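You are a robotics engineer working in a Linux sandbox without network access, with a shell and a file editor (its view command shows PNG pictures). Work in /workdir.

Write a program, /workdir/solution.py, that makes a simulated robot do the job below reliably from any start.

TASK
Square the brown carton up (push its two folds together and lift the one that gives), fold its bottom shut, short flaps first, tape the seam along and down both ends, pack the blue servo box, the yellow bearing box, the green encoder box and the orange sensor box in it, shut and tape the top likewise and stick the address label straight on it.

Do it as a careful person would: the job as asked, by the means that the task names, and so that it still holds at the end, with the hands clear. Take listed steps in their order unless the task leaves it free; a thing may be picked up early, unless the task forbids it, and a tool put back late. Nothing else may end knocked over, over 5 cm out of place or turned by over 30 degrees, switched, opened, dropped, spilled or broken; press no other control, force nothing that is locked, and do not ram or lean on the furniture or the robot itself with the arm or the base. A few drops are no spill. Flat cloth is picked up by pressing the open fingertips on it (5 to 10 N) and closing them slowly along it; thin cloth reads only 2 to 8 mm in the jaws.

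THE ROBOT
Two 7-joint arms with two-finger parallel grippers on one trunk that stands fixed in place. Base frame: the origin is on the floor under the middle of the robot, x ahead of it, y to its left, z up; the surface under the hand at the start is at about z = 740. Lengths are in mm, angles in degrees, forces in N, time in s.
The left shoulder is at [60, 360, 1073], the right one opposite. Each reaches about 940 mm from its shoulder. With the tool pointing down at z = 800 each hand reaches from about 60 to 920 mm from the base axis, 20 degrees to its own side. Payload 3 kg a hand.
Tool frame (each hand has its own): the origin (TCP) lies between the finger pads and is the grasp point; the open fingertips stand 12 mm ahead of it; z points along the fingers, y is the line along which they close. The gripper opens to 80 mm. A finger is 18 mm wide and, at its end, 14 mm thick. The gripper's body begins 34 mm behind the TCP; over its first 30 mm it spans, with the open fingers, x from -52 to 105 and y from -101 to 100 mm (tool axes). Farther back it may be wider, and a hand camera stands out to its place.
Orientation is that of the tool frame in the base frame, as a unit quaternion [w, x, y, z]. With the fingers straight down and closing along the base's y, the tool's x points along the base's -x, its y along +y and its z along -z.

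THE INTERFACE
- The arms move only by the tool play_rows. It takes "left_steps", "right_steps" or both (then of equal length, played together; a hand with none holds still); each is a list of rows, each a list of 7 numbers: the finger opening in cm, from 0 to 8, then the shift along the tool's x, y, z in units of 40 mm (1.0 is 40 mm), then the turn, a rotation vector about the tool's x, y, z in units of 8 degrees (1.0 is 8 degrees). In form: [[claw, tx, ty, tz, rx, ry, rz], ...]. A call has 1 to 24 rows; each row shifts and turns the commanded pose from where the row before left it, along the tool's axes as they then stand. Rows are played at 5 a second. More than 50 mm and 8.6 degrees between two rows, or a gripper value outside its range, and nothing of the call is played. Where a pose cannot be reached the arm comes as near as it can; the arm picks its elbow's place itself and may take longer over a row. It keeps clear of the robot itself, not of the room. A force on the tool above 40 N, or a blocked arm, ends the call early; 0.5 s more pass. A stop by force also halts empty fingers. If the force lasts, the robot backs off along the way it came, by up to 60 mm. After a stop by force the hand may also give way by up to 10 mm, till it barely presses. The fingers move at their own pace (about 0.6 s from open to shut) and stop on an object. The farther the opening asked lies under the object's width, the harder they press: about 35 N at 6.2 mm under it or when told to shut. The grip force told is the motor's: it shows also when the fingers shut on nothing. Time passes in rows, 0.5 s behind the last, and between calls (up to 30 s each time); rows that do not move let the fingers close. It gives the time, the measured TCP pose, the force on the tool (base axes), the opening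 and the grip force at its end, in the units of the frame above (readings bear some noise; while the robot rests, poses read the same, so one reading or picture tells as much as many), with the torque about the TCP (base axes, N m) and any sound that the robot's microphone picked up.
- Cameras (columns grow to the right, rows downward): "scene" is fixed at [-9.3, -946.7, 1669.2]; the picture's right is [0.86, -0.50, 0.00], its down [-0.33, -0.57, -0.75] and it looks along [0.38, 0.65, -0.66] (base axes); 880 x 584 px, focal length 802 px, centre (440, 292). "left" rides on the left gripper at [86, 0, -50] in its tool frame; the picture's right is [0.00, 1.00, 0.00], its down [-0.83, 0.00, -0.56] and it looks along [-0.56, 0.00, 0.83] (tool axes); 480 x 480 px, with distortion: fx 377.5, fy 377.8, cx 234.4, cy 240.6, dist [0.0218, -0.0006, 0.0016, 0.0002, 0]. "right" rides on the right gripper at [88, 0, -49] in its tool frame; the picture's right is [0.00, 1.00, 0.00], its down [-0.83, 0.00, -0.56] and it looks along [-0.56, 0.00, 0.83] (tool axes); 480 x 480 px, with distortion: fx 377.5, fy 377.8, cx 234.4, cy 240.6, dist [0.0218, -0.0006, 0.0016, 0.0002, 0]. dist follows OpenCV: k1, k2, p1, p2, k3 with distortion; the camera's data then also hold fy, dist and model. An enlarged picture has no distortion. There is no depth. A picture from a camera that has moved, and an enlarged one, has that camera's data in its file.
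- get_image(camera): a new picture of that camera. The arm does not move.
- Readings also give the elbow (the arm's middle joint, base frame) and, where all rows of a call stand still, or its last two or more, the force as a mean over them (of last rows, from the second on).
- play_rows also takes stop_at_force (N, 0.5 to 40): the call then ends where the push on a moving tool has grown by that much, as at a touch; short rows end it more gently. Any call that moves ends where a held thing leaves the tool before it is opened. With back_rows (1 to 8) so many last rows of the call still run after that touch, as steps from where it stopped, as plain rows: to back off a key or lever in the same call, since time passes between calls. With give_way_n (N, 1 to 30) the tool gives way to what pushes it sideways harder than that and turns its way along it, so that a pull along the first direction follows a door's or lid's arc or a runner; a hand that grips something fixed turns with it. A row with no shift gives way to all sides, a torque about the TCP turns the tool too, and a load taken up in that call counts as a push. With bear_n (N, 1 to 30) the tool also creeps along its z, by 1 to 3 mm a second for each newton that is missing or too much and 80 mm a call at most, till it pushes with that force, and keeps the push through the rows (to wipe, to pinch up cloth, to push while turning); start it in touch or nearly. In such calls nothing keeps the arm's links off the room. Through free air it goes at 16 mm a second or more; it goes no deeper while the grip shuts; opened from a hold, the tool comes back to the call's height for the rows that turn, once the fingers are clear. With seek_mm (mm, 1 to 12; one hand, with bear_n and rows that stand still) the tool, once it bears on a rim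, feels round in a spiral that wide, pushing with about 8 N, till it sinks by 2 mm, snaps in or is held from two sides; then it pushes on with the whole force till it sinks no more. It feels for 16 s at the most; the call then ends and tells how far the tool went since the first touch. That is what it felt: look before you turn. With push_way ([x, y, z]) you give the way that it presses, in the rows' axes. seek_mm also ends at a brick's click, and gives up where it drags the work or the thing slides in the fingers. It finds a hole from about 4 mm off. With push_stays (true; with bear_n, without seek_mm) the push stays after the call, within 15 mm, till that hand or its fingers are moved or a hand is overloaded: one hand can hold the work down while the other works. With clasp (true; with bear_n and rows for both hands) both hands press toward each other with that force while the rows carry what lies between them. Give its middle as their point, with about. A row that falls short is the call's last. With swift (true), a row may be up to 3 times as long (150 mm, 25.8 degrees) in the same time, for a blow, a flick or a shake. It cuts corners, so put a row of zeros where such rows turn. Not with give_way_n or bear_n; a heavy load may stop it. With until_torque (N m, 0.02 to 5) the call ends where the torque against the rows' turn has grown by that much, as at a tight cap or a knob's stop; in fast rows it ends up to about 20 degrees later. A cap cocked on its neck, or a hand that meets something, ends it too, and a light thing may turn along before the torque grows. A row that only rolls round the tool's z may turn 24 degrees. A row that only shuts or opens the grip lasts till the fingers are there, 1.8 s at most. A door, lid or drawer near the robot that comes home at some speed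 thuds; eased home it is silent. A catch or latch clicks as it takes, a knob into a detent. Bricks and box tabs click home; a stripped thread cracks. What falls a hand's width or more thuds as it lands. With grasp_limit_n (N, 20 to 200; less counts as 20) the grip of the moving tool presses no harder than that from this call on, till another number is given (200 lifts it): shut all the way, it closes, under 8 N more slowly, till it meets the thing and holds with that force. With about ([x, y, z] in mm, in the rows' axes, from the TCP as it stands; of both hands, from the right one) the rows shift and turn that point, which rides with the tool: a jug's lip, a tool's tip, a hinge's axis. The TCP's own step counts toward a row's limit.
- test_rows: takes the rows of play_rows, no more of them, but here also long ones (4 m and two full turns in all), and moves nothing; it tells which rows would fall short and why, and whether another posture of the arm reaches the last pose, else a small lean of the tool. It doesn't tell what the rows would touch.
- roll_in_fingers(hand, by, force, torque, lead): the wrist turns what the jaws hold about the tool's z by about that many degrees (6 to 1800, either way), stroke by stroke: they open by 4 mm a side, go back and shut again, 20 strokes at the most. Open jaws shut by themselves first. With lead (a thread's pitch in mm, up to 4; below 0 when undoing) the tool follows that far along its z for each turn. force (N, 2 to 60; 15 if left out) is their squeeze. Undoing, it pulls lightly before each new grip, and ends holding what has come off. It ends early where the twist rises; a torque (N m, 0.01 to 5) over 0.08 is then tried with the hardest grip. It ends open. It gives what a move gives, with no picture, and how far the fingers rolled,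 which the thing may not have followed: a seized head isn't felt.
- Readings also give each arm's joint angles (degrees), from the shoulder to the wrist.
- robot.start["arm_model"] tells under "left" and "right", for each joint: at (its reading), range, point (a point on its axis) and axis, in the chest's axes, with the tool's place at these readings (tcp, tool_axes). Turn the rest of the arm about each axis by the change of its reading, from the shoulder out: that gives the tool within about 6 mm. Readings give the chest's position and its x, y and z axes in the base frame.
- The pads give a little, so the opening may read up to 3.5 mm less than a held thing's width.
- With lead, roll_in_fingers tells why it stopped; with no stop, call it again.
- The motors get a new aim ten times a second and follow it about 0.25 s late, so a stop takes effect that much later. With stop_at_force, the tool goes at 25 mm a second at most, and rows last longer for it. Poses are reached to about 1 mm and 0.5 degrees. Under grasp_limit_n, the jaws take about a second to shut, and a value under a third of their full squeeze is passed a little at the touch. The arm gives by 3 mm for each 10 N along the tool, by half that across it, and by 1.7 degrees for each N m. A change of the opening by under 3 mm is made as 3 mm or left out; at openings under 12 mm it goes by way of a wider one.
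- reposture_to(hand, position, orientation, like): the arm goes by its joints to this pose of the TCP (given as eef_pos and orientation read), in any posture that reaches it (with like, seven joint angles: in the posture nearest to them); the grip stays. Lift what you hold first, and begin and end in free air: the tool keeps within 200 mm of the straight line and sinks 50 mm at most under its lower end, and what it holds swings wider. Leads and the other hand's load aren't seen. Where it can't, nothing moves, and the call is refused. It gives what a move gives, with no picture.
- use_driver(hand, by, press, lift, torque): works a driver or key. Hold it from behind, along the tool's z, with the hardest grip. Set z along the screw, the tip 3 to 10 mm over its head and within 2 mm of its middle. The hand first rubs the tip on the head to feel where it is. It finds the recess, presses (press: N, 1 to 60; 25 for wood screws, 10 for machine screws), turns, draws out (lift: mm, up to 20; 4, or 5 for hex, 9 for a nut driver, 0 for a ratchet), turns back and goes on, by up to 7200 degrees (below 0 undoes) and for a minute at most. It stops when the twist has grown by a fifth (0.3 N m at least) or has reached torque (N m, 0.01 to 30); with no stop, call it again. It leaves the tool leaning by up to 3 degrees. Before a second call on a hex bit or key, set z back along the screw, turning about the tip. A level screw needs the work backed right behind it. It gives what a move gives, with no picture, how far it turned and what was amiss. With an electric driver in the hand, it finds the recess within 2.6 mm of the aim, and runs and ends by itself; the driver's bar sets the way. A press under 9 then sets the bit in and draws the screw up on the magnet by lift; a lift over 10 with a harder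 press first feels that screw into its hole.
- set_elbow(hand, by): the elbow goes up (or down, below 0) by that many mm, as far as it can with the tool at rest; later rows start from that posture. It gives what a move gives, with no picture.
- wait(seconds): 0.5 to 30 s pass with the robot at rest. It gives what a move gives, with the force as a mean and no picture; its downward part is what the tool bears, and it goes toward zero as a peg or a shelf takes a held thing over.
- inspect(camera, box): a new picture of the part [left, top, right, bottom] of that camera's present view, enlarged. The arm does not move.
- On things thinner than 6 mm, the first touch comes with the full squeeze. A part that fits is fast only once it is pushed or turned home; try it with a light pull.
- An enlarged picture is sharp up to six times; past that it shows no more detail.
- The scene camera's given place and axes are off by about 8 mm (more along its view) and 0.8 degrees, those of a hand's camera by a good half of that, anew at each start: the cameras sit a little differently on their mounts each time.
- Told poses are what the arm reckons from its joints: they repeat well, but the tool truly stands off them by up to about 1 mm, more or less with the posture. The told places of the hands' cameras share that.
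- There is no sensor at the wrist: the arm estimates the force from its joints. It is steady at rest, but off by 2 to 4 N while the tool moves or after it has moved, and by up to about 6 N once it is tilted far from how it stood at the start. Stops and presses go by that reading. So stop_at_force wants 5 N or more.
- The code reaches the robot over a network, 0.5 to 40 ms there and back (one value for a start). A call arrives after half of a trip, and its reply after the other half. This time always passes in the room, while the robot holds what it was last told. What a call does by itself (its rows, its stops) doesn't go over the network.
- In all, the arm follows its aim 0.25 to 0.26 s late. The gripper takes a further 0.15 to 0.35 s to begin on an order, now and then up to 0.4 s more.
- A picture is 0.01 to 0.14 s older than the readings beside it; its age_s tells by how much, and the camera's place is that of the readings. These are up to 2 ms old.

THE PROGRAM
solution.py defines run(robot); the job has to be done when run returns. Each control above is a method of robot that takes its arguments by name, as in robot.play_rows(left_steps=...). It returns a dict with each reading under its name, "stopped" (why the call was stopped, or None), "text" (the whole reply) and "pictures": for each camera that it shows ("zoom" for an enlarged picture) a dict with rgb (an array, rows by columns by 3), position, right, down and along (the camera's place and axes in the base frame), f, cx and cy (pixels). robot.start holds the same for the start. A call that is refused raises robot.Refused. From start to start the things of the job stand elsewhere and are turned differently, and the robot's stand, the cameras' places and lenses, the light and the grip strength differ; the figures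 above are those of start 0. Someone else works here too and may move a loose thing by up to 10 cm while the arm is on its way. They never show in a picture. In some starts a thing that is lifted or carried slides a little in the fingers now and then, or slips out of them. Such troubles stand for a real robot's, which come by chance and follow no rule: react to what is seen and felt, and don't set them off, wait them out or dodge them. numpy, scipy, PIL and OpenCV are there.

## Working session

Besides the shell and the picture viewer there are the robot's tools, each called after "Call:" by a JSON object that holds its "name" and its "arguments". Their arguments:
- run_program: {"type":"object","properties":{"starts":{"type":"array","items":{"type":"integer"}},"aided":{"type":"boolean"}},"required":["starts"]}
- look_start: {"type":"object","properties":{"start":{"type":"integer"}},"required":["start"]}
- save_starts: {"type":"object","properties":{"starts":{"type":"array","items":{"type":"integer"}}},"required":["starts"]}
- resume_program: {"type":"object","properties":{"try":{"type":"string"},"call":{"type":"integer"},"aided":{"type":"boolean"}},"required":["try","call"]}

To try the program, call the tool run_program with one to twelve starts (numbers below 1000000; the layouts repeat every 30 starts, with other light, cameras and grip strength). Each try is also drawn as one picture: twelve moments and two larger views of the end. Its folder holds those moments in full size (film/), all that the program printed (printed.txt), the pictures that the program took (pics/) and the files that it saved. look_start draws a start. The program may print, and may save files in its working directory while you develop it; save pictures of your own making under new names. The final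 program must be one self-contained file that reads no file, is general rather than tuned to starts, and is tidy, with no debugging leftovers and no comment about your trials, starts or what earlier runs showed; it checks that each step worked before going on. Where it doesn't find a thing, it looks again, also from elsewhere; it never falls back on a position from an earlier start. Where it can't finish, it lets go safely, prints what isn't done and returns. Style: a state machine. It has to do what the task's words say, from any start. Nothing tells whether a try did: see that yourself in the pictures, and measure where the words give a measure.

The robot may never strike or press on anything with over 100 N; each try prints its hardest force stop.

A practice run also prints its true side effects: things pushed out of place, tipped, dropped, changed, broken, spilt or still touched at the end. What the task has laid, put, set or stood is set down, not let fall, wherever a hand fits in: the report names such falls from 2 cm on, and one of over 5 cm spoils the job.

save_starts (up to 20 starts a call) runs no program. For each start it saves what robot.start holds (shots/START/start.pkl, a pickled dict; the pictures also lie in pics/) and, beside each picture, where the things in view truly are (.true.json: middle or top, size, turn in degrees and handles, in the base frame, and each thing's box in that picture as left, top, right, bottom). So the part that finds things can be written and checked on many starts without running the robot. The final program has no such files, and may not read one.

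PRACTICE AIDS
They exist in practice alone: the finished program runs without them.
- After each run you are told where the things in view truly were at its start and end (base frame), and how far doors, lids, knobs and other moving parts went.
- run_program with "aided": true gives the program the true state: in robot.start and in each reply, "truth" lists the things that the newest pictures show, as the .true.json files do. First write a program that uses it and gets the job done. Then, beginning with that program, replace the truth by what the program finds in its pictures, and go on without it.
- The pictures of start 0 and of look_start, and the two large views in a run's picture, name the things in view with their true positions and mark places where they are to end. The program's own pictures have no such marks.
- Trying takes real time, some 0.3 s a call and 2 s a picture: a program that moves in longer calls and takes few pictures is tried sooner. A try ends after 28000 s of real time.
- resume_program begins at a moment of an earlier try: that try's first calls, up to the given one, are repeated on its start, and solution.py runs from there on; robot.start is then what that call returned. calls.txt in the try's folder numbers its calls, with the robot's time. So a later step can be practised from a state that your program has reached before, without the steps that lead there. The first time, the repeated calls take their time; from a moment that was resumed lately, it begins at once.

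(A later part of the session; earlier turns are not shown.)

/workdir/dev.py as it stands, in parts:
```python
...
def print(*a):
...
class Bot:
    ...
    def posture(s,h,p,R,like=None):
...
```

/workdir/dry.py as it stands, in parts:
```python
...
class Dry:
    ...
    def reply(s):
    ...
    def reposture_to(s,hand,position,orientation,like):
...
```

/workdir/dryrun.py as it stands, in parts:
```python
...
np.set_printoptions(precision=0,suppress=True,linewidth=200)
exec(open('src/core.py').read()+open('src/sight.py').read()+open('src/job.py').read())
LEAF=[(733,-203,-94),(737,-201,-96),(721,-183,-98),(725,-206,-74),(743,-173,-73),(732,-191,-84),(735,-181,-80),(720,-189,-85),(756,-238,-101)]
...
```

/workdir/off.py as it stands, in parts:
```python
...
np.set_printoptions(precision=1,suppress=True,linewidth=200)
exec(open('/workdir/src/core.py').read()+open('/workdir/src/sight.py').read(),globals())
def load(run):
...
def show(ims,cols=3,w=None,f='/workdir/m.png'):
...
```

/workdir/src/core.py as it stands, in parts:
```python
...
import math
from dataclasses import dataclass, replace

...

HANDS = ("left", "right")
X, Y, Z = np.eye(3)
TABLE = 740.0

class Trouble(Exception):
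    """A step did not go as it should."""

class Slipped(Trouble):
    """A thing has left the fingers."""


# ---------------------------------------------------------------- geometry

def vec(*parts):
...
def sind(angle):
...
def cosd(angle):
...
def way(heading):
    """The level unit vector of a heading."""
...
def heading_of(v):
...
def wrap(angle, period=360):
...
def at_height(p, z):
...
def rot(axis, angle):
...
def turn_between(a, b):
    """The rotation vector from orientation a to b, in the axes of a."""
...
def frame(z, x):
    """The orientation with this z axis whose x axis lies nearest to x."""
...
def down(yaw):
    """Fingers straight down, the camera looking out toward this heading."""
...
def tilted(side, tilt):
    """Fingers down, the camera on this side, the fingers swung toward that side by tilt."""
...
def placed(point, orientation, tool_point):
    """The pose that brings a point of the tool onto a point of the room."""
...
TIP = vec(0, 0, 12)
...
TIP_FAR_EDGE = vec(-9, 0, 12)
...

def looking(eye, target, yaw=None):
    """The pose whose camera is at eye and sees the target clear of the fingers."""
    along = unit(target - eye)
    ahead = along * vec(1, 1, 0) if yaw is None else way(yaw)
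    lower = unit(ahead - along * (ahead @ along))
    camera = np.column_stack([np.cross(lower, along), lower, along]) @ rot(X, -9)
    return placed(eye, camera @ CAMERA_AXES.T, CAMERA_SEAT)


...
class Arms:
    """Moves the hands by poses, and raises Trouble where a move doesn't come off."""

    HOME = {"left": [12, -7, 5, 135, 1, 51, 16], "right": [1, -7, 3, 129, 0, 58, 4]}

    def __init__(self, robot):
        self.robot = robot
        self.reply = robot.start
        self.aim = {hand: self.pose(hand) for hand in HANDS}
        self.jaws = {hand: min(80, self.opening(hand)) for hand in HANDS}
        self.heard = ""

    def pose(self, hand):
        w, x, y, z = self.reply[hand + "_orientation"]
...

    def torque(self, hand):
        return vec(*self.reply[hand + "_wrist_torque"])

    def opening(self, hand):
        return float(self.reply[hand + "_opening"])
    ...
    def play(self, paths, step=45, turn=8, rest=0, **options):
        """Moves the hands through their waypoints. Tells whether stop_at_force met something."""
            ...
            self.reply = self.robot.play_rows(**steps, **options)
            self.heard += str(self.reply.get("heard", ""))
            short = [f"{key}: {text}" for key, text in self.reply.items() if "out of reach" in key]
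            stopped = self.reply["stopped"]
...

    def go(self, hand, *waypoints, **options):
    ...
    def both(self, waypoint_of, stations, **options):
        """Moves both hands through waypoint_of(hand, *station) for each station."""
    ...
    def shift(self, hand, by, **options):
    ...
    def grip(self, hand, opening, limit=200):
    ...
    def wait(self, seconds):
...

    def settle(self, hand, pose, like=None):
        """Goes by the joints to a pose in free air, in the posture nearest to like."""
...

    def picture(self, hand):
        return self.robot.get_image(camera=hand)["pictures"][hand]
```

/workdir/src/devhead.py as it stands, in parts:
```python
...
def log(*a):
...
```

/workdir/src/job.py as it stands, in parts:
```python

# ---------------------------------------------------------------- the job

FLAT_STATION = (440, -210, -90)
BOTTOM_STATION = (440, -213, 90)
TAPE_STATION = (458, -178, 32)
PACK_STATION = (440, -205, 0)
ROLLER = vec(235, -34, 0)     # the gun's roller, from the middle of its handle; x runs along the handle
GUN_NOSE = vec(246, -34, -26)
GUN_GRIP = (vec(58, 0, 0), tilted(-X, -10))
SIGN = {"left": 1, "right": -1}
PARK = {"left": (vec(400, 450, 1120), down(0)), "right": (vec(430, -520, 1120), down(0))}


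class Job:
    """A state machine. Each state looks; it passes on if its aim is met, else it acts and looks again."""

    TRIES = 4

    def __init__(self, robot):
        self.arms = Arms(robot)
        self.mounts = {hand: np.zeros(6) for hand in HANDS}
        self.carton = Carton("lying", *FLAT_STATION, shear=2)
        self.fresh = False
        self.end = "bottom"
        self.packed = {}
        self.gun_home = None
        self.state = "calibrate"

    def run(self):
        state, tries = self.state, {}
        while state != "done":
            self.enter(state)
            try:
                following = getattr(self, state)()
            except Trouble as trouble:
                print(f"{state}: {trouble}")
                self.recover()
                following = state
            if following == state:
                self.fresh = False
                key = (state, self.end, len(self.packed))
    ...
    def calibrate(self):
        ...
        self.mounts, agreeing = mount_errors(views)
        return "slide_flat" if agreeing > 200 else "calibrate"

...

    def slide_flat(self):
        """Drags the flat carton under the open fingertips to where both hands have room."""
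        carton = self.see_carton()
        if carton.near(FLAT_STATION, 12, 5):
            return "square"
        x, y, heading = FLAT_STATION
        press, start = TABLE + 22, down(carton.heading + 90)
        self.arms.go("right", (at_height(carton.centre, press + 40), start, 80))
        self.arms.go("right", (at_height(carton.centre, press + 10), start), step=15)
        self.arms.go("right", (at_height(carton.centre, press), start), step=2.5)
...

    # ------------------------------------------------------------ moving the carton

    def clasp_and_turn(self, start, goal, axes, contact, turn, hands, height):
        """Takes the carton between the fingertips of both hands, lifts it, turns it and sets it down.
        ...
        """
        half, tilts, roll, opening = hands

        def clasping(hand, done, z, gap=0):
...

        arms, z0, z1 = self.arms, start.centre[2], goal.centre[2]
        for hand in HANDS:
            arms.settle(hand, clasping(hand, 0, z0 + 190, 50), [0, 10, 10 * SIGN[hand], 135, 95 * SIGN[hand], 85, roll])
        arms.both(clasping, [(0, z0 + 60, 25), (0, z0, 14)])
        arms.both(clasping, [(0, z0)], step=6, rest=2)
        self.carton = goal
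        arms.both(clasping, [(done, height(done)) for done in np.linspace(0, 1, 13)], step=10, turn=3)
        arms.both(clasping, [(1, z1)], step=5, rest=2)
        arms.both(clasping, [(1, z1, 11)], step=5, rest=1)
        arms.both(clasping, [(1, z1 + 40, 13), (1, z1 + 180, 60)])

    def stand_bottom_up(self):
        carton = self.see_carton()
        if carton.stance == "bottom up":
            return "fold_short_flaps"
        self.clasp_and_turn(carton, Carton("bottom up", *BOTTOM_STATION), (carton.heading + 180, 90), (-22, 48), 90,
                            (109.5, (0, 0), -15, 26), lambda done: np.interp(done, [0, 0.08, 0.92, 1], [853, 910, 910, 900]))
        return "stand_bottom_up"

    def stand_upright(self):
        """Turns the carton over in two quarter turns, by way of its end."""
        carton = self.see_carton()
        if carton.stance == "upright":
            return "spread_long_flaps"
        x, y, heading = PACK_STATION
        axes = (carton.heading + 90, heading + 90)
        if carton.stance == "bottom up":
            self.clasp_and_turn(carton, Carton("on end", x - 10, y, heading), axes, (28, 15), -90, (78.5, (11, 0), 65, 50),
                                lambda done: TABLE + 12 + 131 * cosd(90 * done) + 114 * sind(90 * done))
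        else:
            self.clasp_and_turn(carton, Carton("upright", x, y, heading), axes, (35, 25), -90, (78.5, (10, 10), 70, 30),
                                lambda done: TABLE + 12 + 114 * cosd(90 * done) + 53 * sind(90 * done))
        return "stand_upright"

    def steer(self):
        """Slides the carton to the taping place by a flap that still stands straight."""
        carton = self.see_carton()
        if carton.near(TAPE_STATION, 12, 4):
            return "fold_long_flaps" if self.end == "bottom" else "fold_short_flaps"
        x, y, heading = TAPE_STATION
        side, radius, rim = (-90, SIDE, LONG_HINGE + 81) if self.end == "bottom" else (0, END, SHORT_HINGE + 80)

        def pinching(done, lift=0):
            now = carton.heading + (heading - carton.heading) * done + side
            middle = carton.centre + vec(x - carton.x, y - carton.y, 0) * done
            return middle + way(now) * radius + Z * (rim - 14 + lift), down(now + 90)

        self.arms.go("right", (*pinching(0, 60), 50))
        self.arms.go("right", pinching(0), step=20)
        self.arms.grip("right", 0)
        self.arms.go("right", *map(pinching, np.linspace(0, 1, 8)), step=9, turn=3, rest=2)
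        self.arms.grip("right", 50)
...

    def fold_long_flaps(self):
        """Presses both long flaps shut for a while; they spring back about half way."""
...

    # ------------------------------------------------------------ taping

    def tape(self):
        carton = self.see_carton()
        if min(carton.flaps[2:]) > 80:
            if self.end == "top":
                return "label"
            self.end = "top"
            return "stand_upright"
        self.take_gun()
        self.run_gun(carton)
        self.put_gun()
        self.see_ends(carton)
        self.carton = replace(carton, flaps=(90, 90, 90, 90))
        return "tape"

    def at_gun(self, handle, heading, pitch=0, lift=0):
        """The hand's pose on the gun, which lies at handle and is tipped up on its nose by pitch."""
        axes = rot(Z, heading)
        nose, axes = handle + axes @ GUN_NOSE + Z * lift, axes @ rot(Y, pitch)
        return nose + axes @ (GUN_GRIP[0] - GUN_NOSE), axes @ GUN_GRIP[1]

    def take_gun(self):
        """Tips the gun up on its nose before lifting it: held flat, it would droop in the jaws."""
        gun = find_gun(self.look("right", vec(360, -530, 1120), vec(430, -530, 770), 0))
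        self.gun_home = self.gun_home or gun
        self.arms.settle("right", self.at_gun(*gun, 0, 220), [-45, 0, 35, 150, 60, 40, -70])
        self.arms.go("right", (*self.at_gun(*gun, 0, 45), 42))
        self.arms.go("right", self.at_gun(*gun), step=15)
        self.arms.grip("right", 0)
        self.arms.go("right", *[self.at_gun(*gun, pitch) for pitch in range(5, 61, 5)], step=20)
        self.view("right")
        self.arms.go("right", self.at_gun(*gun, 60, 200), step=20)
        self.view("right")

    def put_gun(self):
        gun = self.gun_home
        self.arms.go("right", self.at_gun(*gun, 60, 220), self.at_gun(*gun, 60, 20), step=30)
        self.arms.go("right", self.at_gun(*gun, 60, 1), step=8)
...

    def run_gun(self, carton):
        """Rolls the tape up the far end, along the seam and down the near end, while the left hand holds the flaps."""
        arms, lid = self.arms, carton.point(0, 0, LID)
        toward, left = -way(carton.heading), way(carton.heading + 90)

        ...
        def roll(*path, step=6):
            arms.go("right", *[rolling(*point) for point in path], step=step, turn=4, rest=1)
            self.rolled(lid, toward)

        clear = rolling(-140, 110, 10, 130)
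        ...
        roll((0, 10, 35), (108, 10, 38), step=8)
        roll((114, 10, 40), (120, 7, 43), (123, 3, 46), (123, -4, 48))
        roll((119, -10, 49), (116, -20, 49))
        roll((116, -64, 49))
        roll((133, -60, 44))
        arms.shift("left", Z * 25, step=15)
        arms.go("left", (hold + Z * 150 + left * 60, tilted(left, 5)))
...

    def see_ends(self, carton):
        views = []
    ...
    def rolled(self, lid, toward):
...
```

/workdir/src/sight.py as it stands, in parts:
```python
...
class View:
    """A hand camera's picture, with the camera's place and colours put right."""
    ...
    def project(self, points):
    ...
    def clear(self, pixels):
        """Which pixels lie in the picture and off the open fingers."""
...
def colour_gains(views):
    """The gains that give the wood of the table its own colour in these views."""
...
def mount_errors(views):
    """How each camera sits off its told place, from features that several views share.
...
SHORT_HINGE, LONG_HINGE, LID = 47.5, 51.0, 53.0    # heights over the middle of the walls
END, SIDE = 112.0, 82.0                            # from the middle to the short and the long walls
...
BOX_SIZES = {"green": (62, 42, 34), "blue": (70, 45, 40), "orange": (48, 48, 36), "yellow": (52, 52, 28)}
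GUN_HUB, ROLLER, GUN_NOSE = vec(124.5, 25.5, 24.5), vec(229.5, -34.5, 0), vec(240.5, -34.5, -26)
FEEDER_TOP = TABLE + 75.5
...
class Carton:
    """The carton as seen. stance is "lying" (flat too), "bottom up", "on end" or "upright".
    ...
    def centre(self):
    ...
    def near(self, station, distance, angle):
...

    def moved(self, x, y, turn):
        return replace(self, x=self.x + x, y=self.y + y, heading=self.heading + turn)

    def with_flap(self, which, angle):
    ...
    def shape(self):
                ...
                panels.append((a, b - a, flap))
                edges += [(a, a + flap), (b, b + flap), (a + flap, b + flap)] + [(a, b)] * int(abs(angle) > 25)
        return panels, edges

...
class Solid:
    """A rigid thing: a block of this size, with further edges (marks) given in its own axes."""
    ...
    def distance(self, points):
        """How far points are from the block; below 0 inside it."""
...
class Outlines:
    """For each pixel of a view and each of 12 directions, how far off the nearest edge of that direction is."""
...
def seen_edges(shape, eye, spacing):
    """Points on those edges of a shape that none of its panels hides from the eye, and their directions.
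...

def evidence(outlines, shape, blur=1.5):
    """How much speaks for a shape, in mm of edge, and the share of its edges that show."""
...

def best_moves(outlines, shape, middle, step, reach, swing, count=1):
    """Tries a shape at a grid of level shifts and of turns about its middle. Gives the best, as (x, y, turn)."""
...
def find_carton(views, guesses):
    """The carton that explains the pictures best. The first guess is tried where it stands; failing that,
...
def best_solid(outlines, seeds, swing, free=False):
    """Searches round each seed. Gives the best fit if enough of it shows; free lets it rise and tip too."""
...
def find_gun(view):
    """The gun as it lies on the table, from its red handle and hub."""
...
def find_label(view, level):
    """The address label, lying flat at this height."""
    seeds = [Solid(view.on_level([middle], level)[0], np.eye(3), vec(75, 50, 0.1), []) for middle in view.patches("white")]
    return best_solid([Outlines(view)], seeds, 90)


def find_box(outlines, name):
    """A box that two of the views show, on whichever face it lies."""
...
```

```bash
cd /workdir && python3 - <<'EOF'
c=open('src/core.py').read()
c=c.replace('''HANDS = ("left", "right")
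''','''HANDS = ("left", "right")
SIGN = {"left": 1, "right": -1}
''')
c=c.replace('''

class Slipped(Trouble):
    """A thing has left the fingers."""
''','')
c=c.replace('''    HOME = {"left": [12, -7, 5, 135, 1, 51, 16], "right": [1, -7, 3, 129, 0, 58, 4]}

''','')
c=c.replace('''        self.reply = robot.start
''','''        self.reply = robot.start
        self.model, self.chest = robot.start["arm_model"], vec(*robot.start["chest position"])
''')
a=c.index('    def settle(self'); b=c.index('    def picture(self')
c=c[:a]+'''    def posture(self, hand, pose, like=None):
        """The joint angles for a pose that lie nearest to like; without it, those with the elbow up."""
        arm = self.model[hand]
        low, high = np.array(arm["range"], float).T
        if like is None:
            bearing = heading_of(pose[0] - 200 * pose[1][:, 2] - self.chest - arm["point"][1])
            twist = SIGN[hand] * (heading_of(-pose[1][:, 0]) - bearing)
            like = [-SIGN[hand] * bearing, 0, 0, 135, 0, 60, wrap(twist + 45) - 45]

        def misses(angles):
            p, r = vec(*arm["tcp"]), np.array(arm["tool_axes"]).T
            for point, axis, turn in list(zip(arm["point"], arm["axis"], angles - arm["at"]))[::-1]:
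                p, r = point + rot(axis, turn) @ (p - point), rot(axis, turn) @ r
            return np.r_[self.chest + p - pose[0], 5 * turn_between(r, pose[1]), 0.1 * (angles - like)]

        return least_squares(misses, np.clip(like, low + 6, high - 6), bounds=(low + 5, high - 5), x_scale=20).x

    def settle(self, hand, pose, like=None):
        """Goes by the joints to a pose in free air."""
        x, y, z, w = Rotation.from_matrix(pose[1]).as_quat().tolist()
        try:
            self.reply = self.robot.reposture_to(hand=hand, position=pose[0].tolist(), orientation=[w, x, y, z],
                                                 like=self.posture(hand, pose, like).tolist())
        except self.robot.Refused as refusal:
            raise Trouble(str(refusal)) from None
        self.aim[hand] = self.pose(hand) if self.reply["stopped"] else pose[:2]
        if self.reply["stopped"]:
            raise Trouble(self.reply["stopped"])

'''+c[b:]
c=c.replace('''        self.heard = ""
''','').replace('''            self.heard += str(self.reply.get("heard", ""))
''','').replace('''    def torque(self, hand):
        return vec(*self.reply[hand + "_wrist_torque"])

''','')
open('src/core.py','w').write(c)

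s=open('src/sight.py').read()
s=s.replace('''    def moved(self, x, y, turn):
        return replace(self, x=self.x + x''','''    def holds(self, thing):
        """Whether a thing lies between the walls."""
        return all(abs((thing.centre - self.centre) @ rot(Z, self.heading)) < (END - 10, SIDE - 10, SHORT_HINGE))

    def moved(self, x, y, turn):
        return replace(self, x=self.x + x''')
s=s.replace('''                edges += [(a, a + flap), (b, b + flap), (a + flap, b + flap)] + [(a, b)] * int(abs(angle) > 25)
''','''                edges += [(a, a + flap), (b, b + flap)]
                edges += [(a, b)] * int(abs(angle) > 25) + [(a + flap, b + flap)] * int(i < 2 or angle < 90)
''')
a=s.index('def evidence('); b=s.index('def best_moves(')
s=s[:a]+'''def evidence(outlines, shape):
    """How much speaks for a shape, in mm of edge, and the share of its edges in sight that show."""
    gaps = [each.gaps(*seen_edges(shape, each.view.eye, 4)) for each in outlines]
    support = np.concatenate([1 / (1 + (gap[in_sight] / 1.5) ** 2) for gap, in_sight in gaps])
    return 4 * (support - 0.3).sum(), support.sum() / max(len(support), 30)


'''+s[b:]
s+='''

def taped_places(view, carton, places):
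    """Which places of the seam, each given as (ahead, up), are redder in the view than the card beside them."""
    points = np.array([[carton.point(ahead, left, up) for left in (-44, -38, -12, -4, 4, 12, 38, 44)] for ahead, up in places])
    light = np.log(cv2.GaussianBlur(view.rgb.astype(np.float32), (0, 0), 1.2) + 8)
    redness = cv2.remap(light[..., 0] - light[..., 1], view.project(points).astype(np.float32), None, cv2.INTER_LINEAR)
    return redness[:, 2:6].mean(1) - redness[:, [0, 1, 6, 7]].mean(1) > 0.07
'''
open('src/sight.py','w').write(s)

old=open('src/job.py').read()
def part(start,end):
    return old[old.index(start):old.index(end)]
new='''
# ---------------------------------------------------------------- the job

FLAT_STATION = (440, -210, -90)    # places for the carton where both arms have room: x, y and heading
BOTTOM_STATION = (440, -213, 90)
TAPE_STATION = (458, -178, 32)
PACK_STATION = (440, -205, 0)
PARK = {"left": (vec(400, 450, 1120), down(0)), "right": (vec(430, -520, 1120), down(0))}
GUN_GRIP = (vec(52.5, 0, 0), tilted(-X, -10))    # the hand's pose in the gun's axes
BOX_TILT, BOX_DEPTH = 35, 4                      # so held, a box goes to the carton's floor with the hand clear of the walls
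LABEL_SIDE = -53                                 # from the seam to the label's middle


class Job:
    """A state machine. Each state is a method that names the next one; "survey" checks on the carton between the steps."""

    TRIES = 5

    def __init__(self, robot):
        self.arms = Arms(robot)
        self.lenses = {hand: () for hand in HANDS}
        self.carton = self.last_seen = Carton("lying", *FLAT_STATION, shear=2)
        self.taped = []
        self.packed = {}
        self.blocked = []
        self.holding = None
        self.label = self.gun_home = self.box = None

    def run(self, state="calibrate"):
        visits = Counter()
        while state != "done":
            visits[state, len(self.taped), len(self.packed)] += state != "survey"
            if visits[state, len(self.taped), len(self.packed)] > self.TRIES:
                print(f"Gave up at '{state}'. Not done: {self.undone()}.")
                break
            state = self.step(state)
        for _ in range(self.TRIES):
            state = self.step("recover")
            if state in ("return_gun", "return_box"):
                self.step(state)
            elif self.step("withdraw") == "done":
                break

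    def step(self, state):
        try:
            return getattr(self, state)()
        except Trouble as trouble:
            print(f"{state}: {trouble}")
            return "recover"

    def undone(self):
        steps = ["shutting and taping the bottom"] * ("bottom up" not in self.taped)
        steps += [f"packing the {name} box" for name in BOX_SIZES if name not in self.packed]
        steps += ["shutting and taping the top"] * ("upright" not in self.taped)
        return ", ".join(steps + ["the label"])

    def recover(self):
        """Lifts the hands clear. A thing that is still in the fingers is dealt with first."""
        if self.holding != "label" and self.arms.opening("right") < 10:
            self.holding = None
        for hand in HANDS:
            p, r = self.arms.aim[hand]
            if not (hand == "right" and self.holding):
                self.arms.grip(hand, self.arms.opening(hand) + 12)
                p = p - r[:, 2] * 15
            if p[2] < 1030:
                self.arms.go(hand, (p, r), (at_height(p, 1030), r), step=15)
        return {"gun": "return_gun", "box": "return_box", "label": "stick_label", None: "survey"}[self.holding]

    def withdraw(self):
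        for hand in HANDS:
            self.arms.settle(hand, PARK[hand])
        return "done"

    # ------------------------------------------------------------ looking

    def view(self, hand):
        return View(self.arms.picture(hand), *self.lenses[hand])

    def look(self, hand, eye, target, yaw=None):
        pose = looking(eye, target, yaw)
        self.arms.settle(hand, pose)
        self.arms.go(hand, (*pose, 80), rest=1 if self.arms.jaws[hand] > 60 else 5)
        return self.view(hand)

    def look_closely(self, thing):
        """Where a thing under the right hand is now. Someone may have moved it while the arm was on its way."""
        seen = best_solid([Outlines(self.view("right"))], [thing], 6)
        if seen is None:
            raise Trouble("it is no longer where it was seen")
        return seen

    def calibrate(self):
        """Finds how the hands' cameras sit and what colour cast they have, and where the label's feeder stands."""
        self.arms.both(lambda hand: (at_height(self.arms.aim[hand][0] - X * 30, 1100), down(0)), [()])
        self.arms.both(PARK.get, [()])
        spot, views = vec(440, 120, 770), []
        for hand in HANDS:
            s = SIGN[hand]
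            for eye, yaw in ((vec(400, 120, 1120), 0), (vec(470, 120 + s * 110, 1080), -80 * s),
                             (vec(290, 120 + s * 40, 1030), -10 * s), (vec(470, 120 - s * 60, 1150), 70 * s)):
                self.arms.go(hand, looking(eye, spot, yaw), rest=1)
                views.append((hand, self.view(hand)))
            self.arms.go(hand, PARK[hand])
        mounts, agreeing = mount_errors(views)
        self.lenses = {hand: (mounts[hand], colour_gains([v for h, v in views if h == hand])) for hand in HANDS}
        self.label = next(filter(None, (find_label(view, FEEDER_TOP) for _, view in views)), None)
        return "survey" if agreeing > 100 and self.label else "calibrate"

    def see_carton(self):
        """Looks at the carton from both sides; if need be again from elsewhere, and for it in any stance."""
        guesses = [self.carton] + [self.last_seen] * (self.last_seen != self.carton)
        for ahead, aside, up in ((-70, 290, 0), (60, 260, 90), (-130, 230, 120)):
            middle = self.carton.centre
            eye = at_height(middle, max(1160, middle[2] + 350) + up)
            seen = find_carton([self.look(hand, eye + vec(ahead, aside, 0) * SIGN[hand], middle) for hand in HANDS], guesses)
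            if seen:
                self.carton = self.last_seen = seen
                return seen
            guesses = [replace(self.carton, stance="lying", heading=-90, shear=shear) for shear in (2, 30, 60, 90)]
            guesses += [replace(self.carton, stance=stance, heading=heading, shear=90)
                        for stance in ("bottom up", "on end", "upright") for heading in (0, 60, 120)]
        raise Trouble("the carton is not to be seen")

    def survey(self):
        """Looks at the carton, and names the step that it needs next."""
        carton = self.see_carton()
        short, long = min(carton.flaps[:2]), carton.flaps[2:]
        if carton.stance == "lying":
            if carton.shear > 83:
                return "stand_bottom_up"
            return "square" if carton.shear > 8 or carton.near(FLAT_STATION, 12, 5) else "slide_flat"
        if carton.stance == "on end" or carton.stance in self.taped:
            return "check_label" if carton.stance == "upright" else "stand_upright"
        if carton.stance == "upright" and len(self.packed) < len(BOX_SIZES):
            return "count_boxes" if max(long) < -42 else "spread_long_flaps"
        if min(long) > 36:
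            return "check_tape" if min(long) > 80 else "take_gun"
        if carton.stance == "bottom up" and short < 82:
            return "fold_both_short_flaps"
        if abs(carton.flaps[3 if carton.stance == "bottom up" else 0]) < 10 and not carton.near(TAPE_STATION, 12, 4):
            return "steer"
        return "fold_short_flap" if short < 82 else "fold_long_flaps"

    # ------------------------------------------------------------ squaring up

'''
sq=part('    def slide_flat(self):','    # ------------------------------------------------------------ moving the carton')
sq=sq.replace('''        carton = self.see_carton()
        if carton.near(FLAT_STATION, 12, 5):
            return "square"
        x, y, heading = FLAT_STATION
''','''        carton, (x, y, heading) = self.carton, FLAT_STATION
''').replace('''        self.arms.go("right", (at_height(carton.centre, press + 40), start, 80))
''','''        self.arms.settle("right", (at_height(carton.centre, press + 200), start))
        self.arms.go("right", (at_height(carton.centre, press + 40), start, 80))
''').replace('''        carton = self.see_carton()
        if carton.shear > 83:
            return "stand_bottom_up"
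        arms, u = self.arms, way(carton.heading)
''','''        arms, carton, u = self.arms, self.carton, way(self.carton.heading)
''').replace('return "slide_flat"','return "survey"').replace('return "square"','return "survey"')
new+=sq
cl=part('    # ------------------------------------------------------------ moving the carton','    def stand_bottom_up(self):')
cl=cl.replace('''    def clasp_and_turn(self, start, goal,''','''    def clasp_and_turn(self, goal,''').replace('''        half, tilts, roll, opening = hands
''','''        arms, start = self.arms, self.carton
        half, tilts, roll, opening = hands
''').replace("arms, z0, z1 = self.arms, start.centre[2], goal.centre[2]","z0, z1 = start.centre[2], goal.centre[2]")
cl=cl.replace('''            arms.settle(hand, clasping(hand, 0, z0 + 190, 50), [0, 10, 10 * SIGN[hand], 135, 95 * SIGN[hand], 85, roll])
''','''            like = [15, 5, 20, 135, 115, 70, roll + 20] if hand == "left" else [-20, 10, -10, 130, 60, 110, roll + 20]
            arms.settle(hand, clasping(hand, 0, z0 + 190, 50), like)
''').replace('''        arms.both(clasping, [(done, height(done)) for done in np.linspace(0, 1, 13)], step=10, turn=3)
''','''        try:
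            arms.both(clasping, [(done, height(done)) for done in np.linspace(0, 1, 13)], step=10, turn=3)
        except Trouble:
            arms.both(lambda hand: (arms.aim[hand][0] - Z * 45, arms.aim[hand][1]), [()], step=3, stop_at_force=5)
            raise
''').replace("(1, z1 + 180, 60)])","(1, z1 + 150, 60)])")
new+=cl
new+='''    def stand_bottom_up(self):
        self.clasp_and_turn(Carton("bottom up", *BOTTOM_STATION), (self.carton.heading + 180, 90), (-22, 48), 90,
                            (109.5, (0, 0), -15, 26), lambda done: np.interp(done, [0, 0.08, 0.92, 1], [853, 910, 910, 900]))
        return "survey"

    def stand_upright(self):
        """Turns the carton over in two quarter turns, by way of its end."""
        x, y, heading = PACK_STATION
        axes = (self.carton.heading + 90, heading + 90)
        if self.carton.stance == "bottom up":
            self.clasp_and_turn(Carton("on end", x - 10, y, heading), axes, (28, 15), -90, (78.5, (11, 0), 65, 50),
                                lambda done: TABLE + 12 + 131 * cosd(90 * done) + 114 * sind(90 * done))
        else:
            self.clasp_and_turn(Carton("upright", x, y, heading), axes, (35, 25), -90, (78.5, (10, 10), 70, 30),
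                                lambda done: TABLE + 12 + 114 * cosd(90 * done) + 53 * sind(90 * done))
        return "survey"

    def steer(self):
        """Slides the carton to the taping place by a flap that still stands straight."""
        carton, (x, y, heading) = self.carton, TAPE_STATION
        side, radius, rim = (-90, SIDE, LONG_HINGE + 81) if carton.stance == "bottom up" else (0, END, SHORT_HINGE + 80)

        def pinching(done, lift=0):
            now = carton.heading + (heading - carton.heading) * done + side
            middle = carton.centre + vec(x - carton.x, y - carton.y, 0) * done
            return middle + way(now) * radius + Z * (rim - 14 + lift), down(now + 90)

        self.arms.go("right", (*pinching(0, 60), 50))
        self.arms.go("right", pinching(0), step=20)
        self.arms.grip("right", 0)
        self.arms.go("right", *map(pinching, np.linspace(0, 1, 8)), step=9, turn=3, rest=2)
        self.arms.grip("right", 50)
        self.arms.shift("right", Z * 70)
        self.carton = replace(carton, x=x, y=y, heading=heading)
        return "survey"

    # ------------------------------------------------------------ flaps

    def fold_both_short_flaps(self):
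        """Bends the short flaps well past shut, so that they spring back no further than that.

        The empty carton would slide from one hand, so both push, each with its inner finger.
        """
        carton = self.carton

        def pushing(hand, inward, up):
            return carton.point(SIGN[hand] * (164 - inward), 0, SHORT_HINGE + 12 + up), down(carton.heading - 90), 80

        self.arms.both(pushing, [(-30, 120), (-15, 50)])
        self.arms.both(pushing, [(10, 48), (28, 30), (34, 4), (30, -25)], step=10, rest=1)
        self.arms.wait(6)
        self.arms.both(pushing, [(25, 10), (10, 30), (-10, 50)], step=10)
        self.arms.both(pushing, [(-20, 110)])
        self.carton = carton.with_flap(0, 88).with_flap(1, 88)
        return "survey"

    def fold_short_flap(self):
        """The same for one short flap of the packed carton."""
        carton, r = self.carton, tilted(way(self.carton.heading + 90), 10)
        which = 0 if carton.flaps[0] < 82 else 1

        def pushing(inward, up):
            return (*placed(carton.point((1, -1)[which] * (END - inward), 0, SHORT_HINGE + up), r, TIP_FAR_EDGE), 0)

        self.arms.settle("right", PARK["right"])
        self.arms.go("left", pushing(-35, 140), pushing(-25, 72))
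        path = [(-14, 72), (5, 70), (28, 58), (46, 32), (54, 4), (52, -15), (40, -36)]
        self.arms.go("left", *[pushing(*point) for point in path], step=10, rest=1)
        self.arms.wait(5)
        self.arms.go("left", *[pushing(*point) for point in ((49, -24), (56, -8), (58, 10))], step=12)
        self.arms.go("left", pushing(58, 140))
        self.carton = carton.with_flap(which, 88)
        return "survey"

'''
fl=part('    def fold_long_flaps(self):','    # ------------------------------------------------------------ taping')
fl=fl.replace('''        carton = self.see_carton()
        if min(carton.flaps[2:]) > 36:
            return "tape"
        lean = 22
''','''        carton, lean = self.carton, 22
''').replace('''        carton = self.see_carton()
        if max(carton.flaps[2:]) < -42:
            return "pack"
''','''        carton = self.carton
''').replace('return "fold_long_flaps"','return "survey"').replace('return "spread_long_flaps"','return "survey"')
new+=fl
new+='''    # ------------------------------------------------------------ taping

    @staticmethod
    def at_gun(gun, pitch=0, lift=0):
        """The hand's pose on a gun that is tipped up on its nose by pitch."""
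        nose, axes = gun.centre + gun.axes @ GUN_NOSE + Z * lift, gun.axes @ rot(Y, pitch)
        return nose + axes @ (GUN_GRIP[0] - GUN_NOSE), axes @ GUN_GRIP[1]

    def take_gun(self):
        """Tips the gun up on its nose before lifting it: held flat, it would droop in the jaws."""
        spots = (vec(400, -545, 770), vec(400, -420, 770), vec(540, -600, 770))
        gun = next(filter(None, (find_gun(self.look("right", spot + vec(-70, 0, 370), spot, 0)) for spot in spots)), None)
        if gun is None:
            raise Trouble("the tape gun is not to be seen")
        self.arms.settle("right", self.at_gun(gun, 0, 220), [-45, 0, 35, 150, 60, 40, -70])
        self.arms.go("right", self.at_gun(gun, 0, 50), rest=1)
        self.look_closely(gun)
        self.arms.go("right", (*self.at_gun(gun, 0, 40), 42))
        if self.arms.go("right", self.at_gun(gun), step=5, stop_at_force=10):
            raise Trouble("something is in the way of the fingers")
        if abs(self.arms.grip("right", 0) - gun.size[1]) > 3:
            raise Trouble("the fingers missed the handle")
        self.holding, self.gun_home = "gun", self.gun_home or gun
        self.arms.go("right", *[self.at_gun(gun, pitch) for pitch in range(5, 61, 5)], step=20)
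        self.arms.go("right", self.at_gun(gun, 60, 200), step=20)
        return "tape"

    def return_gun(self):
        gun = self.gun_home
        self.arms.go("right", self.at_gun(gun, 60, 220), self.at_gun(gun, 60, 20), step=30)
        self.arms.go("right", self.at_gun(gun, 60, 1), step=8)
        self.arms.go("right", *[self.at_gun(gun, pitch, 1) for pitch in (*range(55, 0, -5), 2, 0)], step=20, rest=1)
        self.arms.grip("right", 42)
        self.holding = None
        self.arms.go("right", self.at_gun(gun, 10, 10), self.at_gun(gun, 30, 180))
        return "survey"

'''
tp=part('    def run_gun(self, carton):','    def see_ends(self, carton):')
tp=tp.replace('def run_gun(self, carton):','def tape(self):').replace('''        arms, lid = self.arms, carton.point(0, 0, LID)
''','''        arms, carton, lid = self.arms, self.carton, self.carton.point(0, 0, LID)
''').replace('''            self.rolled(lid, toward)
''','').replace('''        roll((114, 10, 40), (120, 7, 43), (123, 3, 46), (123, -4, 48))
        roll((119, -10, 49), (116, -20, 49))
        roll((116, -64, 49))
        roll((133, -60, 44))
''','''        roll((114, 10, 41), (120, 7, 45), (123, 3, 49), (123, -4, 52))
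        roll((119, -10, 54), (116.5, -20, 54))
        roll((116.5, -64, 54))
        roll((133, -60, 47))
''').rstrip('\n')+'''
        self.carton = replace(carton, flaps=(90, 90, 90, 90))
        return "return_gun"

'''
new+=tp
new+='''    def check_tape(self):
        """The tape has to lie all along the seam and well down both ends."""
        carton, seam, tails = self.carton, [], []
        for hand, end in SIGN.items():
            view = self.look(hand, carton.point(215 * end, 110 * end, 290), carton.point(90 * end, 0, 40))
            seam.append(taped_places(view, carton, [(ahead, LID) for ahead in range(-100, 101, 10)]))
            tails.append(taped_places(view, carton, [(end * (END + 3), LID - below) for below in range(12, 41, 4)]))
        if not (np.any(seam, axis=0).all() and np.all(tails)):
            print("check_tape: the tape falls short")
            return "take_gun"
        self.taped.append(carton.stance)
        return "survey"

    # ------------------------------------------------------------ packing

    def see_boxes(self, spot):
        """Looks at a spot from three sides. Notes the boxes that lie in the carton, and gives the others."""
        self.arms.settle("left", PARK["left"])
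        outlines = [Outlines(self.look("right", spot + offset, spot, 0))
                    for offset in (vec(-100, -35, 310), vec(0, -150, 310), vec(80, -65, 330))]
        seen = {name: find_box(outlines, name) for name in BOX_SIZES if name not in self.packed}
        self.packed.update({name: box for name, box in seen.items() if box and self.carton.holds(box)})
        return {name: box for name, box in seen.items() if box and name not in self.packed}

    def count_boxes(self):
        if self.box:
            self.see_boxes(self.carton.centre)
        return "pick_box" if len(self.packed) < len(BOX_SIZES) else "survey"

    @staticmethod
    def at_box(box, side, lift=0):
        return at_height(box.centre, box.top - BOX_DEPTH + lift), tilted(way(side), BOX_TILT)

    def grips(self, boxes):
        """The ways to take one of the boxes, the best first: the box, the camera's side and the width in the jaws."""
        feeder = Solid(at_height(self.label.centre + self.label.axes[:, 0] * 34, TABLE), self.label.axes, vec(145, 120, 152), [])
        carton = Solid(self.carton.centre, rot(Z, self.carton.heading), vec(228, 296, 256), [])
        ranked = []
        for order, box in enumerate(boxes.values()):
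            obstacles = [feeder, carton] + [other for other in boxes.values() if other is not box]
            for across, turn in itertools.product(np.argsort(abs(box.axes[2]))[:2], (90, -90)):
                side, width = wrap(heading_of(box.axes[:, across]) + turn + 90) - 90, box.size[across]
                p, r = self.at_box(box, side)
                hand = p + hand_outline(width + 22) @ r.T
                room = min(obstacle.distance(hand).min() for obstacle in obstacles)
                failed = sum(np.linalg.norm(centre - box.centre) < 10 and abs(side - old) < 30 for centre, old in self.blocked)
                if -200 < side < 20:
                    ranked.append(((failed, -min(room, 3), order, abs(side)), (box, side, width)))
        return [grip for _, grip in sorted(ranked, key=lambda each: each[0])]

    def pick_box(self):
        arms = self.arms
        spots = (vec(390, 135, 770), vec(370, 270, 770), vec(520, 0, 770), vec(330, -60, 770), vec(430, -420, 770))
        boxes = next(filter(None, map(self.see_boxes, spots)), None)
        if not boxes:
            raise Trouble("no further box is to be seen")
        box, side, width = self.grips(boxes)[0]
        self.blocked.append((box.centre, side))
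        arms.settle("right", self.at_box(box, side, 200))
        arms.go("right", self.at_box(box, side, 60), rest=1)
        seen = self.look_closely(box)
        box, side = seen, side + wrap(seen.heading - box.heading)
        arms.go("right", (*self.at_box(box, side, 35), width + 22))
        arms.go("right", self.at_box(box, side), step=4, stop_at_force=7)
        if arms.pose("right")[0][2] > box.top + 2:
            raise Trouble("something is in the way of the fingers")
        if abs(arms.grip("right", 0, limit=25) - width) > 5:
            raise Trouble("the fingers missed the box")
        self.blocked.pop()
        self.holding, self.box = "box", (box, side, width)
        arms.go("right", self.at_box(box, side, 60), step=15)
        arms.go("right", self.at_box(box, side, 210), step=30)
        return "stow_box"

    def set_box_down(self, pose):
        """Lowers the box till it is felt to stand, about at this pose of the hand, and lets go."""
        arms, (p, r) = self.arms, pose
        if not arms.go("right", (p + Z * 14, r), step=10, stop_at_force=10):
            arms.go("right", (p - Z * 14, r), step=3, stop_at_force=7)
        if arms.pose("right")[0][2] > p[2] + 16:
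            raise Trouble("something is in the way of the box")
        arms.grip("right", self.box[2] + 12)
        self.holding = None
        arms.go("right", (at_height(p, 990), r), step=15)

    def stow_box(self):
        """The hand is nearly as wide as the carton is long, so the boxes go into two stacks across its middle."""
        carton, (box, side, _) = self.carton, self.box

        def floor(column):
            spot = carton.point(0, 39 * column, 0)
            under = [each.top for each in self.packed.values() if each.distance(at_height(spot, each.centre[2])) < 22]
            return max(under, default=TABLE + 7.5)

        column = min((-1, 1), key=floor)
        start, spot = self.arms.aim["right"][0], carton.point(0, 39 * column, 0)
        swing = carton.heading + 90 * column - side
        self.arms.go("right", *[(at_height(start + (spot - start) * done, 990), tilted(way(side + swing * done), BOX_TILT))
                                for done in np.linspace(0, 1, 7)], step=30)
        height = 2 * (box.top - box.centre[2])
        self.set_box_down((at_height(spot, floor(column) + height - BOX_DEPTH), self.arms.aim["right"][1]))
        return "survey"

    def return_box(self):
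        box, side, _ = self.box
        self.arms.settle("right", self.at_box(box, side, 230))
        self.set_box_down(self.at_box(box, side))
        return "survey"

    # ------------------------------------------------------------ the label

    @staticmethod
    def at_label(tip, ahead, pitch, opening=0):
        """The pose whose lower fingertip is at tip, the fingers pointing ahead and pitched down."""
        r = frame(ahead * cosd(pitch) - Z * sind(pitch), np.cross(ahead, Z))
        return (*placed(tip + (ahead * sind(pitch) + Z * cosd(pitch)) * opening / 2, r, TIP), opening)

    def take_label(self):
        """Pinches the end of the label that stands out over its feeder, and peels it off."""
        arms, spot = self.arms, self.label.centre
        arms.settle("left", PARK["left"])
        eyes = (vec(-100, -20, 265), vec(-40, -110, 300))
        label = next(filter(None, (find_label(self.look("right", spot + eye, spot, 0), FEEDER_TOP) for eye in eyes)), None)
        if label is None:
            raise Trouble("the label is not to be seen")
        ahead = way(wrap(label.heading, 180))
        p, r, _ = self.at_label(label.centre - ahead * 22.5 + Z * 4.5, ahead, 42)
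        back = -r[:, 2]
        arms.go("right", (vec(450, -50, 1080), down(90)), (p + back * 60 + Z * 100, r, 40), (p + back * 40, r))
        arms.go("right", (p, r), step=10, rest=1)
        arms.grip("right", 0)
        self.holding = "label"
        arms.go("right", (p + back * 10 + Z * 15, r), (p + back * 25 + Z * 40, r), (p + back * 40 + Z * 60, r), step=5)
        arms.go("right", (at_height(p + back * 40, 1000), r))
        return "stick_label"

    def stick_label(self):
        """Lays the label lengthwise on a long flap, its free end first, and presses it on."""
        arms, carton = self.arms, self.carton
        ahead = way(carton.heading)

        def laying(behind, up, opening=0):
            return self.at_label(carton.point(35 - behind, LABEL_SIDE, LID + up), ahead, 70, opening)

        arms.go("right", laying(20, 130))
        arms.go("right", laying(20, 75), step=20)
        arms.go("right", laying(19, 55), laying(30, 49), laying(40, 40), laying(48, 27), laying(53, 12), step=5, rest=1)
        arms.go("right", laying(53, 12, 20), step=5, rest=3)
        self.holding = None
        arms.go("right", laying(60, 12, 20), laying(70, 14, 20), laying(70, 60, 20), step=5)
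        middle, r = carton.point(0, LABEL_SIDE, LID + 12), down(carton.heading + 90)
        for opening in (0, 26, 50):
            arms.go("right", (middle + Z * 12, r, opening), step=20, rest=3)
            arms.go("right", (middle - Z * 8, r), step=2, stop_at_force=8)
            arms.go("right", (middle + Z * 12, r), step=12)
        arms.shift("right", Z * 120)
        return "check_label"

    def check_label(self):
        carton = self.carton
        spot = carton.point(0, LABEL_SIDE, LID)
        eyes = (vec(-60, -60, 300), vec(30, -130, 300))
        label = next(filter(None, (find_label(self.look("right", spot + eye, spot), spot[2]) for eye in eyes)), None)
        if label is None:
            return "take_label"
        askew = abs(wrap(label.heading - carton.heading, 180))
        print("The carton is packed, taped and labelled." if askew < 6 else f"Not done: the label is {askew:.0f} degrees askew.")
        return "done"


def run(robot):
    Job(robot).run()
'''
open('src/job.py','w').write(new)
c=open('src/core.py').read()
c=c.replace('from dataclasses','from collections import Counter\nfrom dataclasses')
c=c.replace('''def looking(eye''','''def hand_outline(opening):
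    """Points on the fingers and on the underside of the hand, in the tool's axes."""
    half = min(opening, 80) / 2
    fingers = [(x, s * (half + out), z) for x in (-9, 9) for s in (-1, 1) for out, z in ((0, 12), (14, 12), (20, -15))]
    body = [(x, y, -34) for x in (-20, 20) for y in range(-100, 101, 20)]
    block = [(-52, y, z) for y in (-25, 0, 25) for z in (-46, -70, -95)]
    return np.array(fingers + body + block, float)


def looking(eye''')
open('src/core.py','w').write(c)
s=open('src/sight.py').read()
s=s.replace('''    return best_solid([Outlines(view)], seeds, 90)
''','''    label = best_solid([Outlines(view)], seeds, 90)
    return label and replace(label, axes=rot(Z, wrap(label.heading, 180)))
''').replace("vec(124.5, 25.5, 24.5), vec(229.5, -34.5, 0), vec(240.5, -34.5, -26)","vec(124.5, 25.5, 24.5), vec(229.5, -34, 0), vec(240.5, -34, -26)")
open('src/sight.py','w').write(s)
j=open('src/job.py').read().replace("ahead = way(wrap(label.heading, 180))","ahead = way(label.heading)"); open('src/job.py','w').write(j)
EOF
python3 - <<'EOF'
import pickle
st=pickle.load(open('/workdir/shots/0/start.pkl','rb')); print([k for k in st]); print(st['arm_model']['right'])
EOF
```

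```text
['stopped', 'text', 'clock', 'left_eef_pos', 'left_orientation', 'left_wrist_force', 'left_wrist_torque', 'left_opening', 'left_gripper_force', 'left_joint angles', 'left_elbow', 'right_eef_pos', 'right_orientation', 'right_wrist_force', 'right_wrist_torque', 'right_opening', 'right_gripper_force', 'right_joint angles', 'right_elbow', 'chest position', 'chest axes', 'pictures', 'arm_model']
{'at': [0.95, -7.21, 3.33, 128.9, 0.51, 58.31, 4.04], 'range': [[-164.0, 164.0], [-99.0, 99.0], [-164.0, 164.0], [6.0, 174.0], [-164.0, 164.0], [-33.0, 179.0], [-209.0, 119.0]], 'point': [[60.0, -360.0, 0.0], [60.0, -360.0, 0.0], [20.4, -360.7, 313.5], [102.0, -354.5, 323.8], [471.1, -328.0, 192.2], [471.1, -328.0, 192.2], [558.8, -321.9, 85.2]], 'axis': [[0.0, 0.0, 1.0], [-0.0166, 0.9999, 0.0], [-0.1254, -0.0021, 0.9921], [-0.0742, 0.9972, -0.0073], [0.8487, 0.0593, -0.5256], [-0.0695, 0.9976, 0.0003], [-0.0004, 0.0003, -1.0]], 'slides': [False, False, False, False, False, False, False], 'tcp': [558.8, -321.8, -14.8], 'tool_axes': [[-1.0, 0.001, 0.0004], [0.001, 1.0, 0.0003], [-0.0004, 0.0003, -1.0]]}
```

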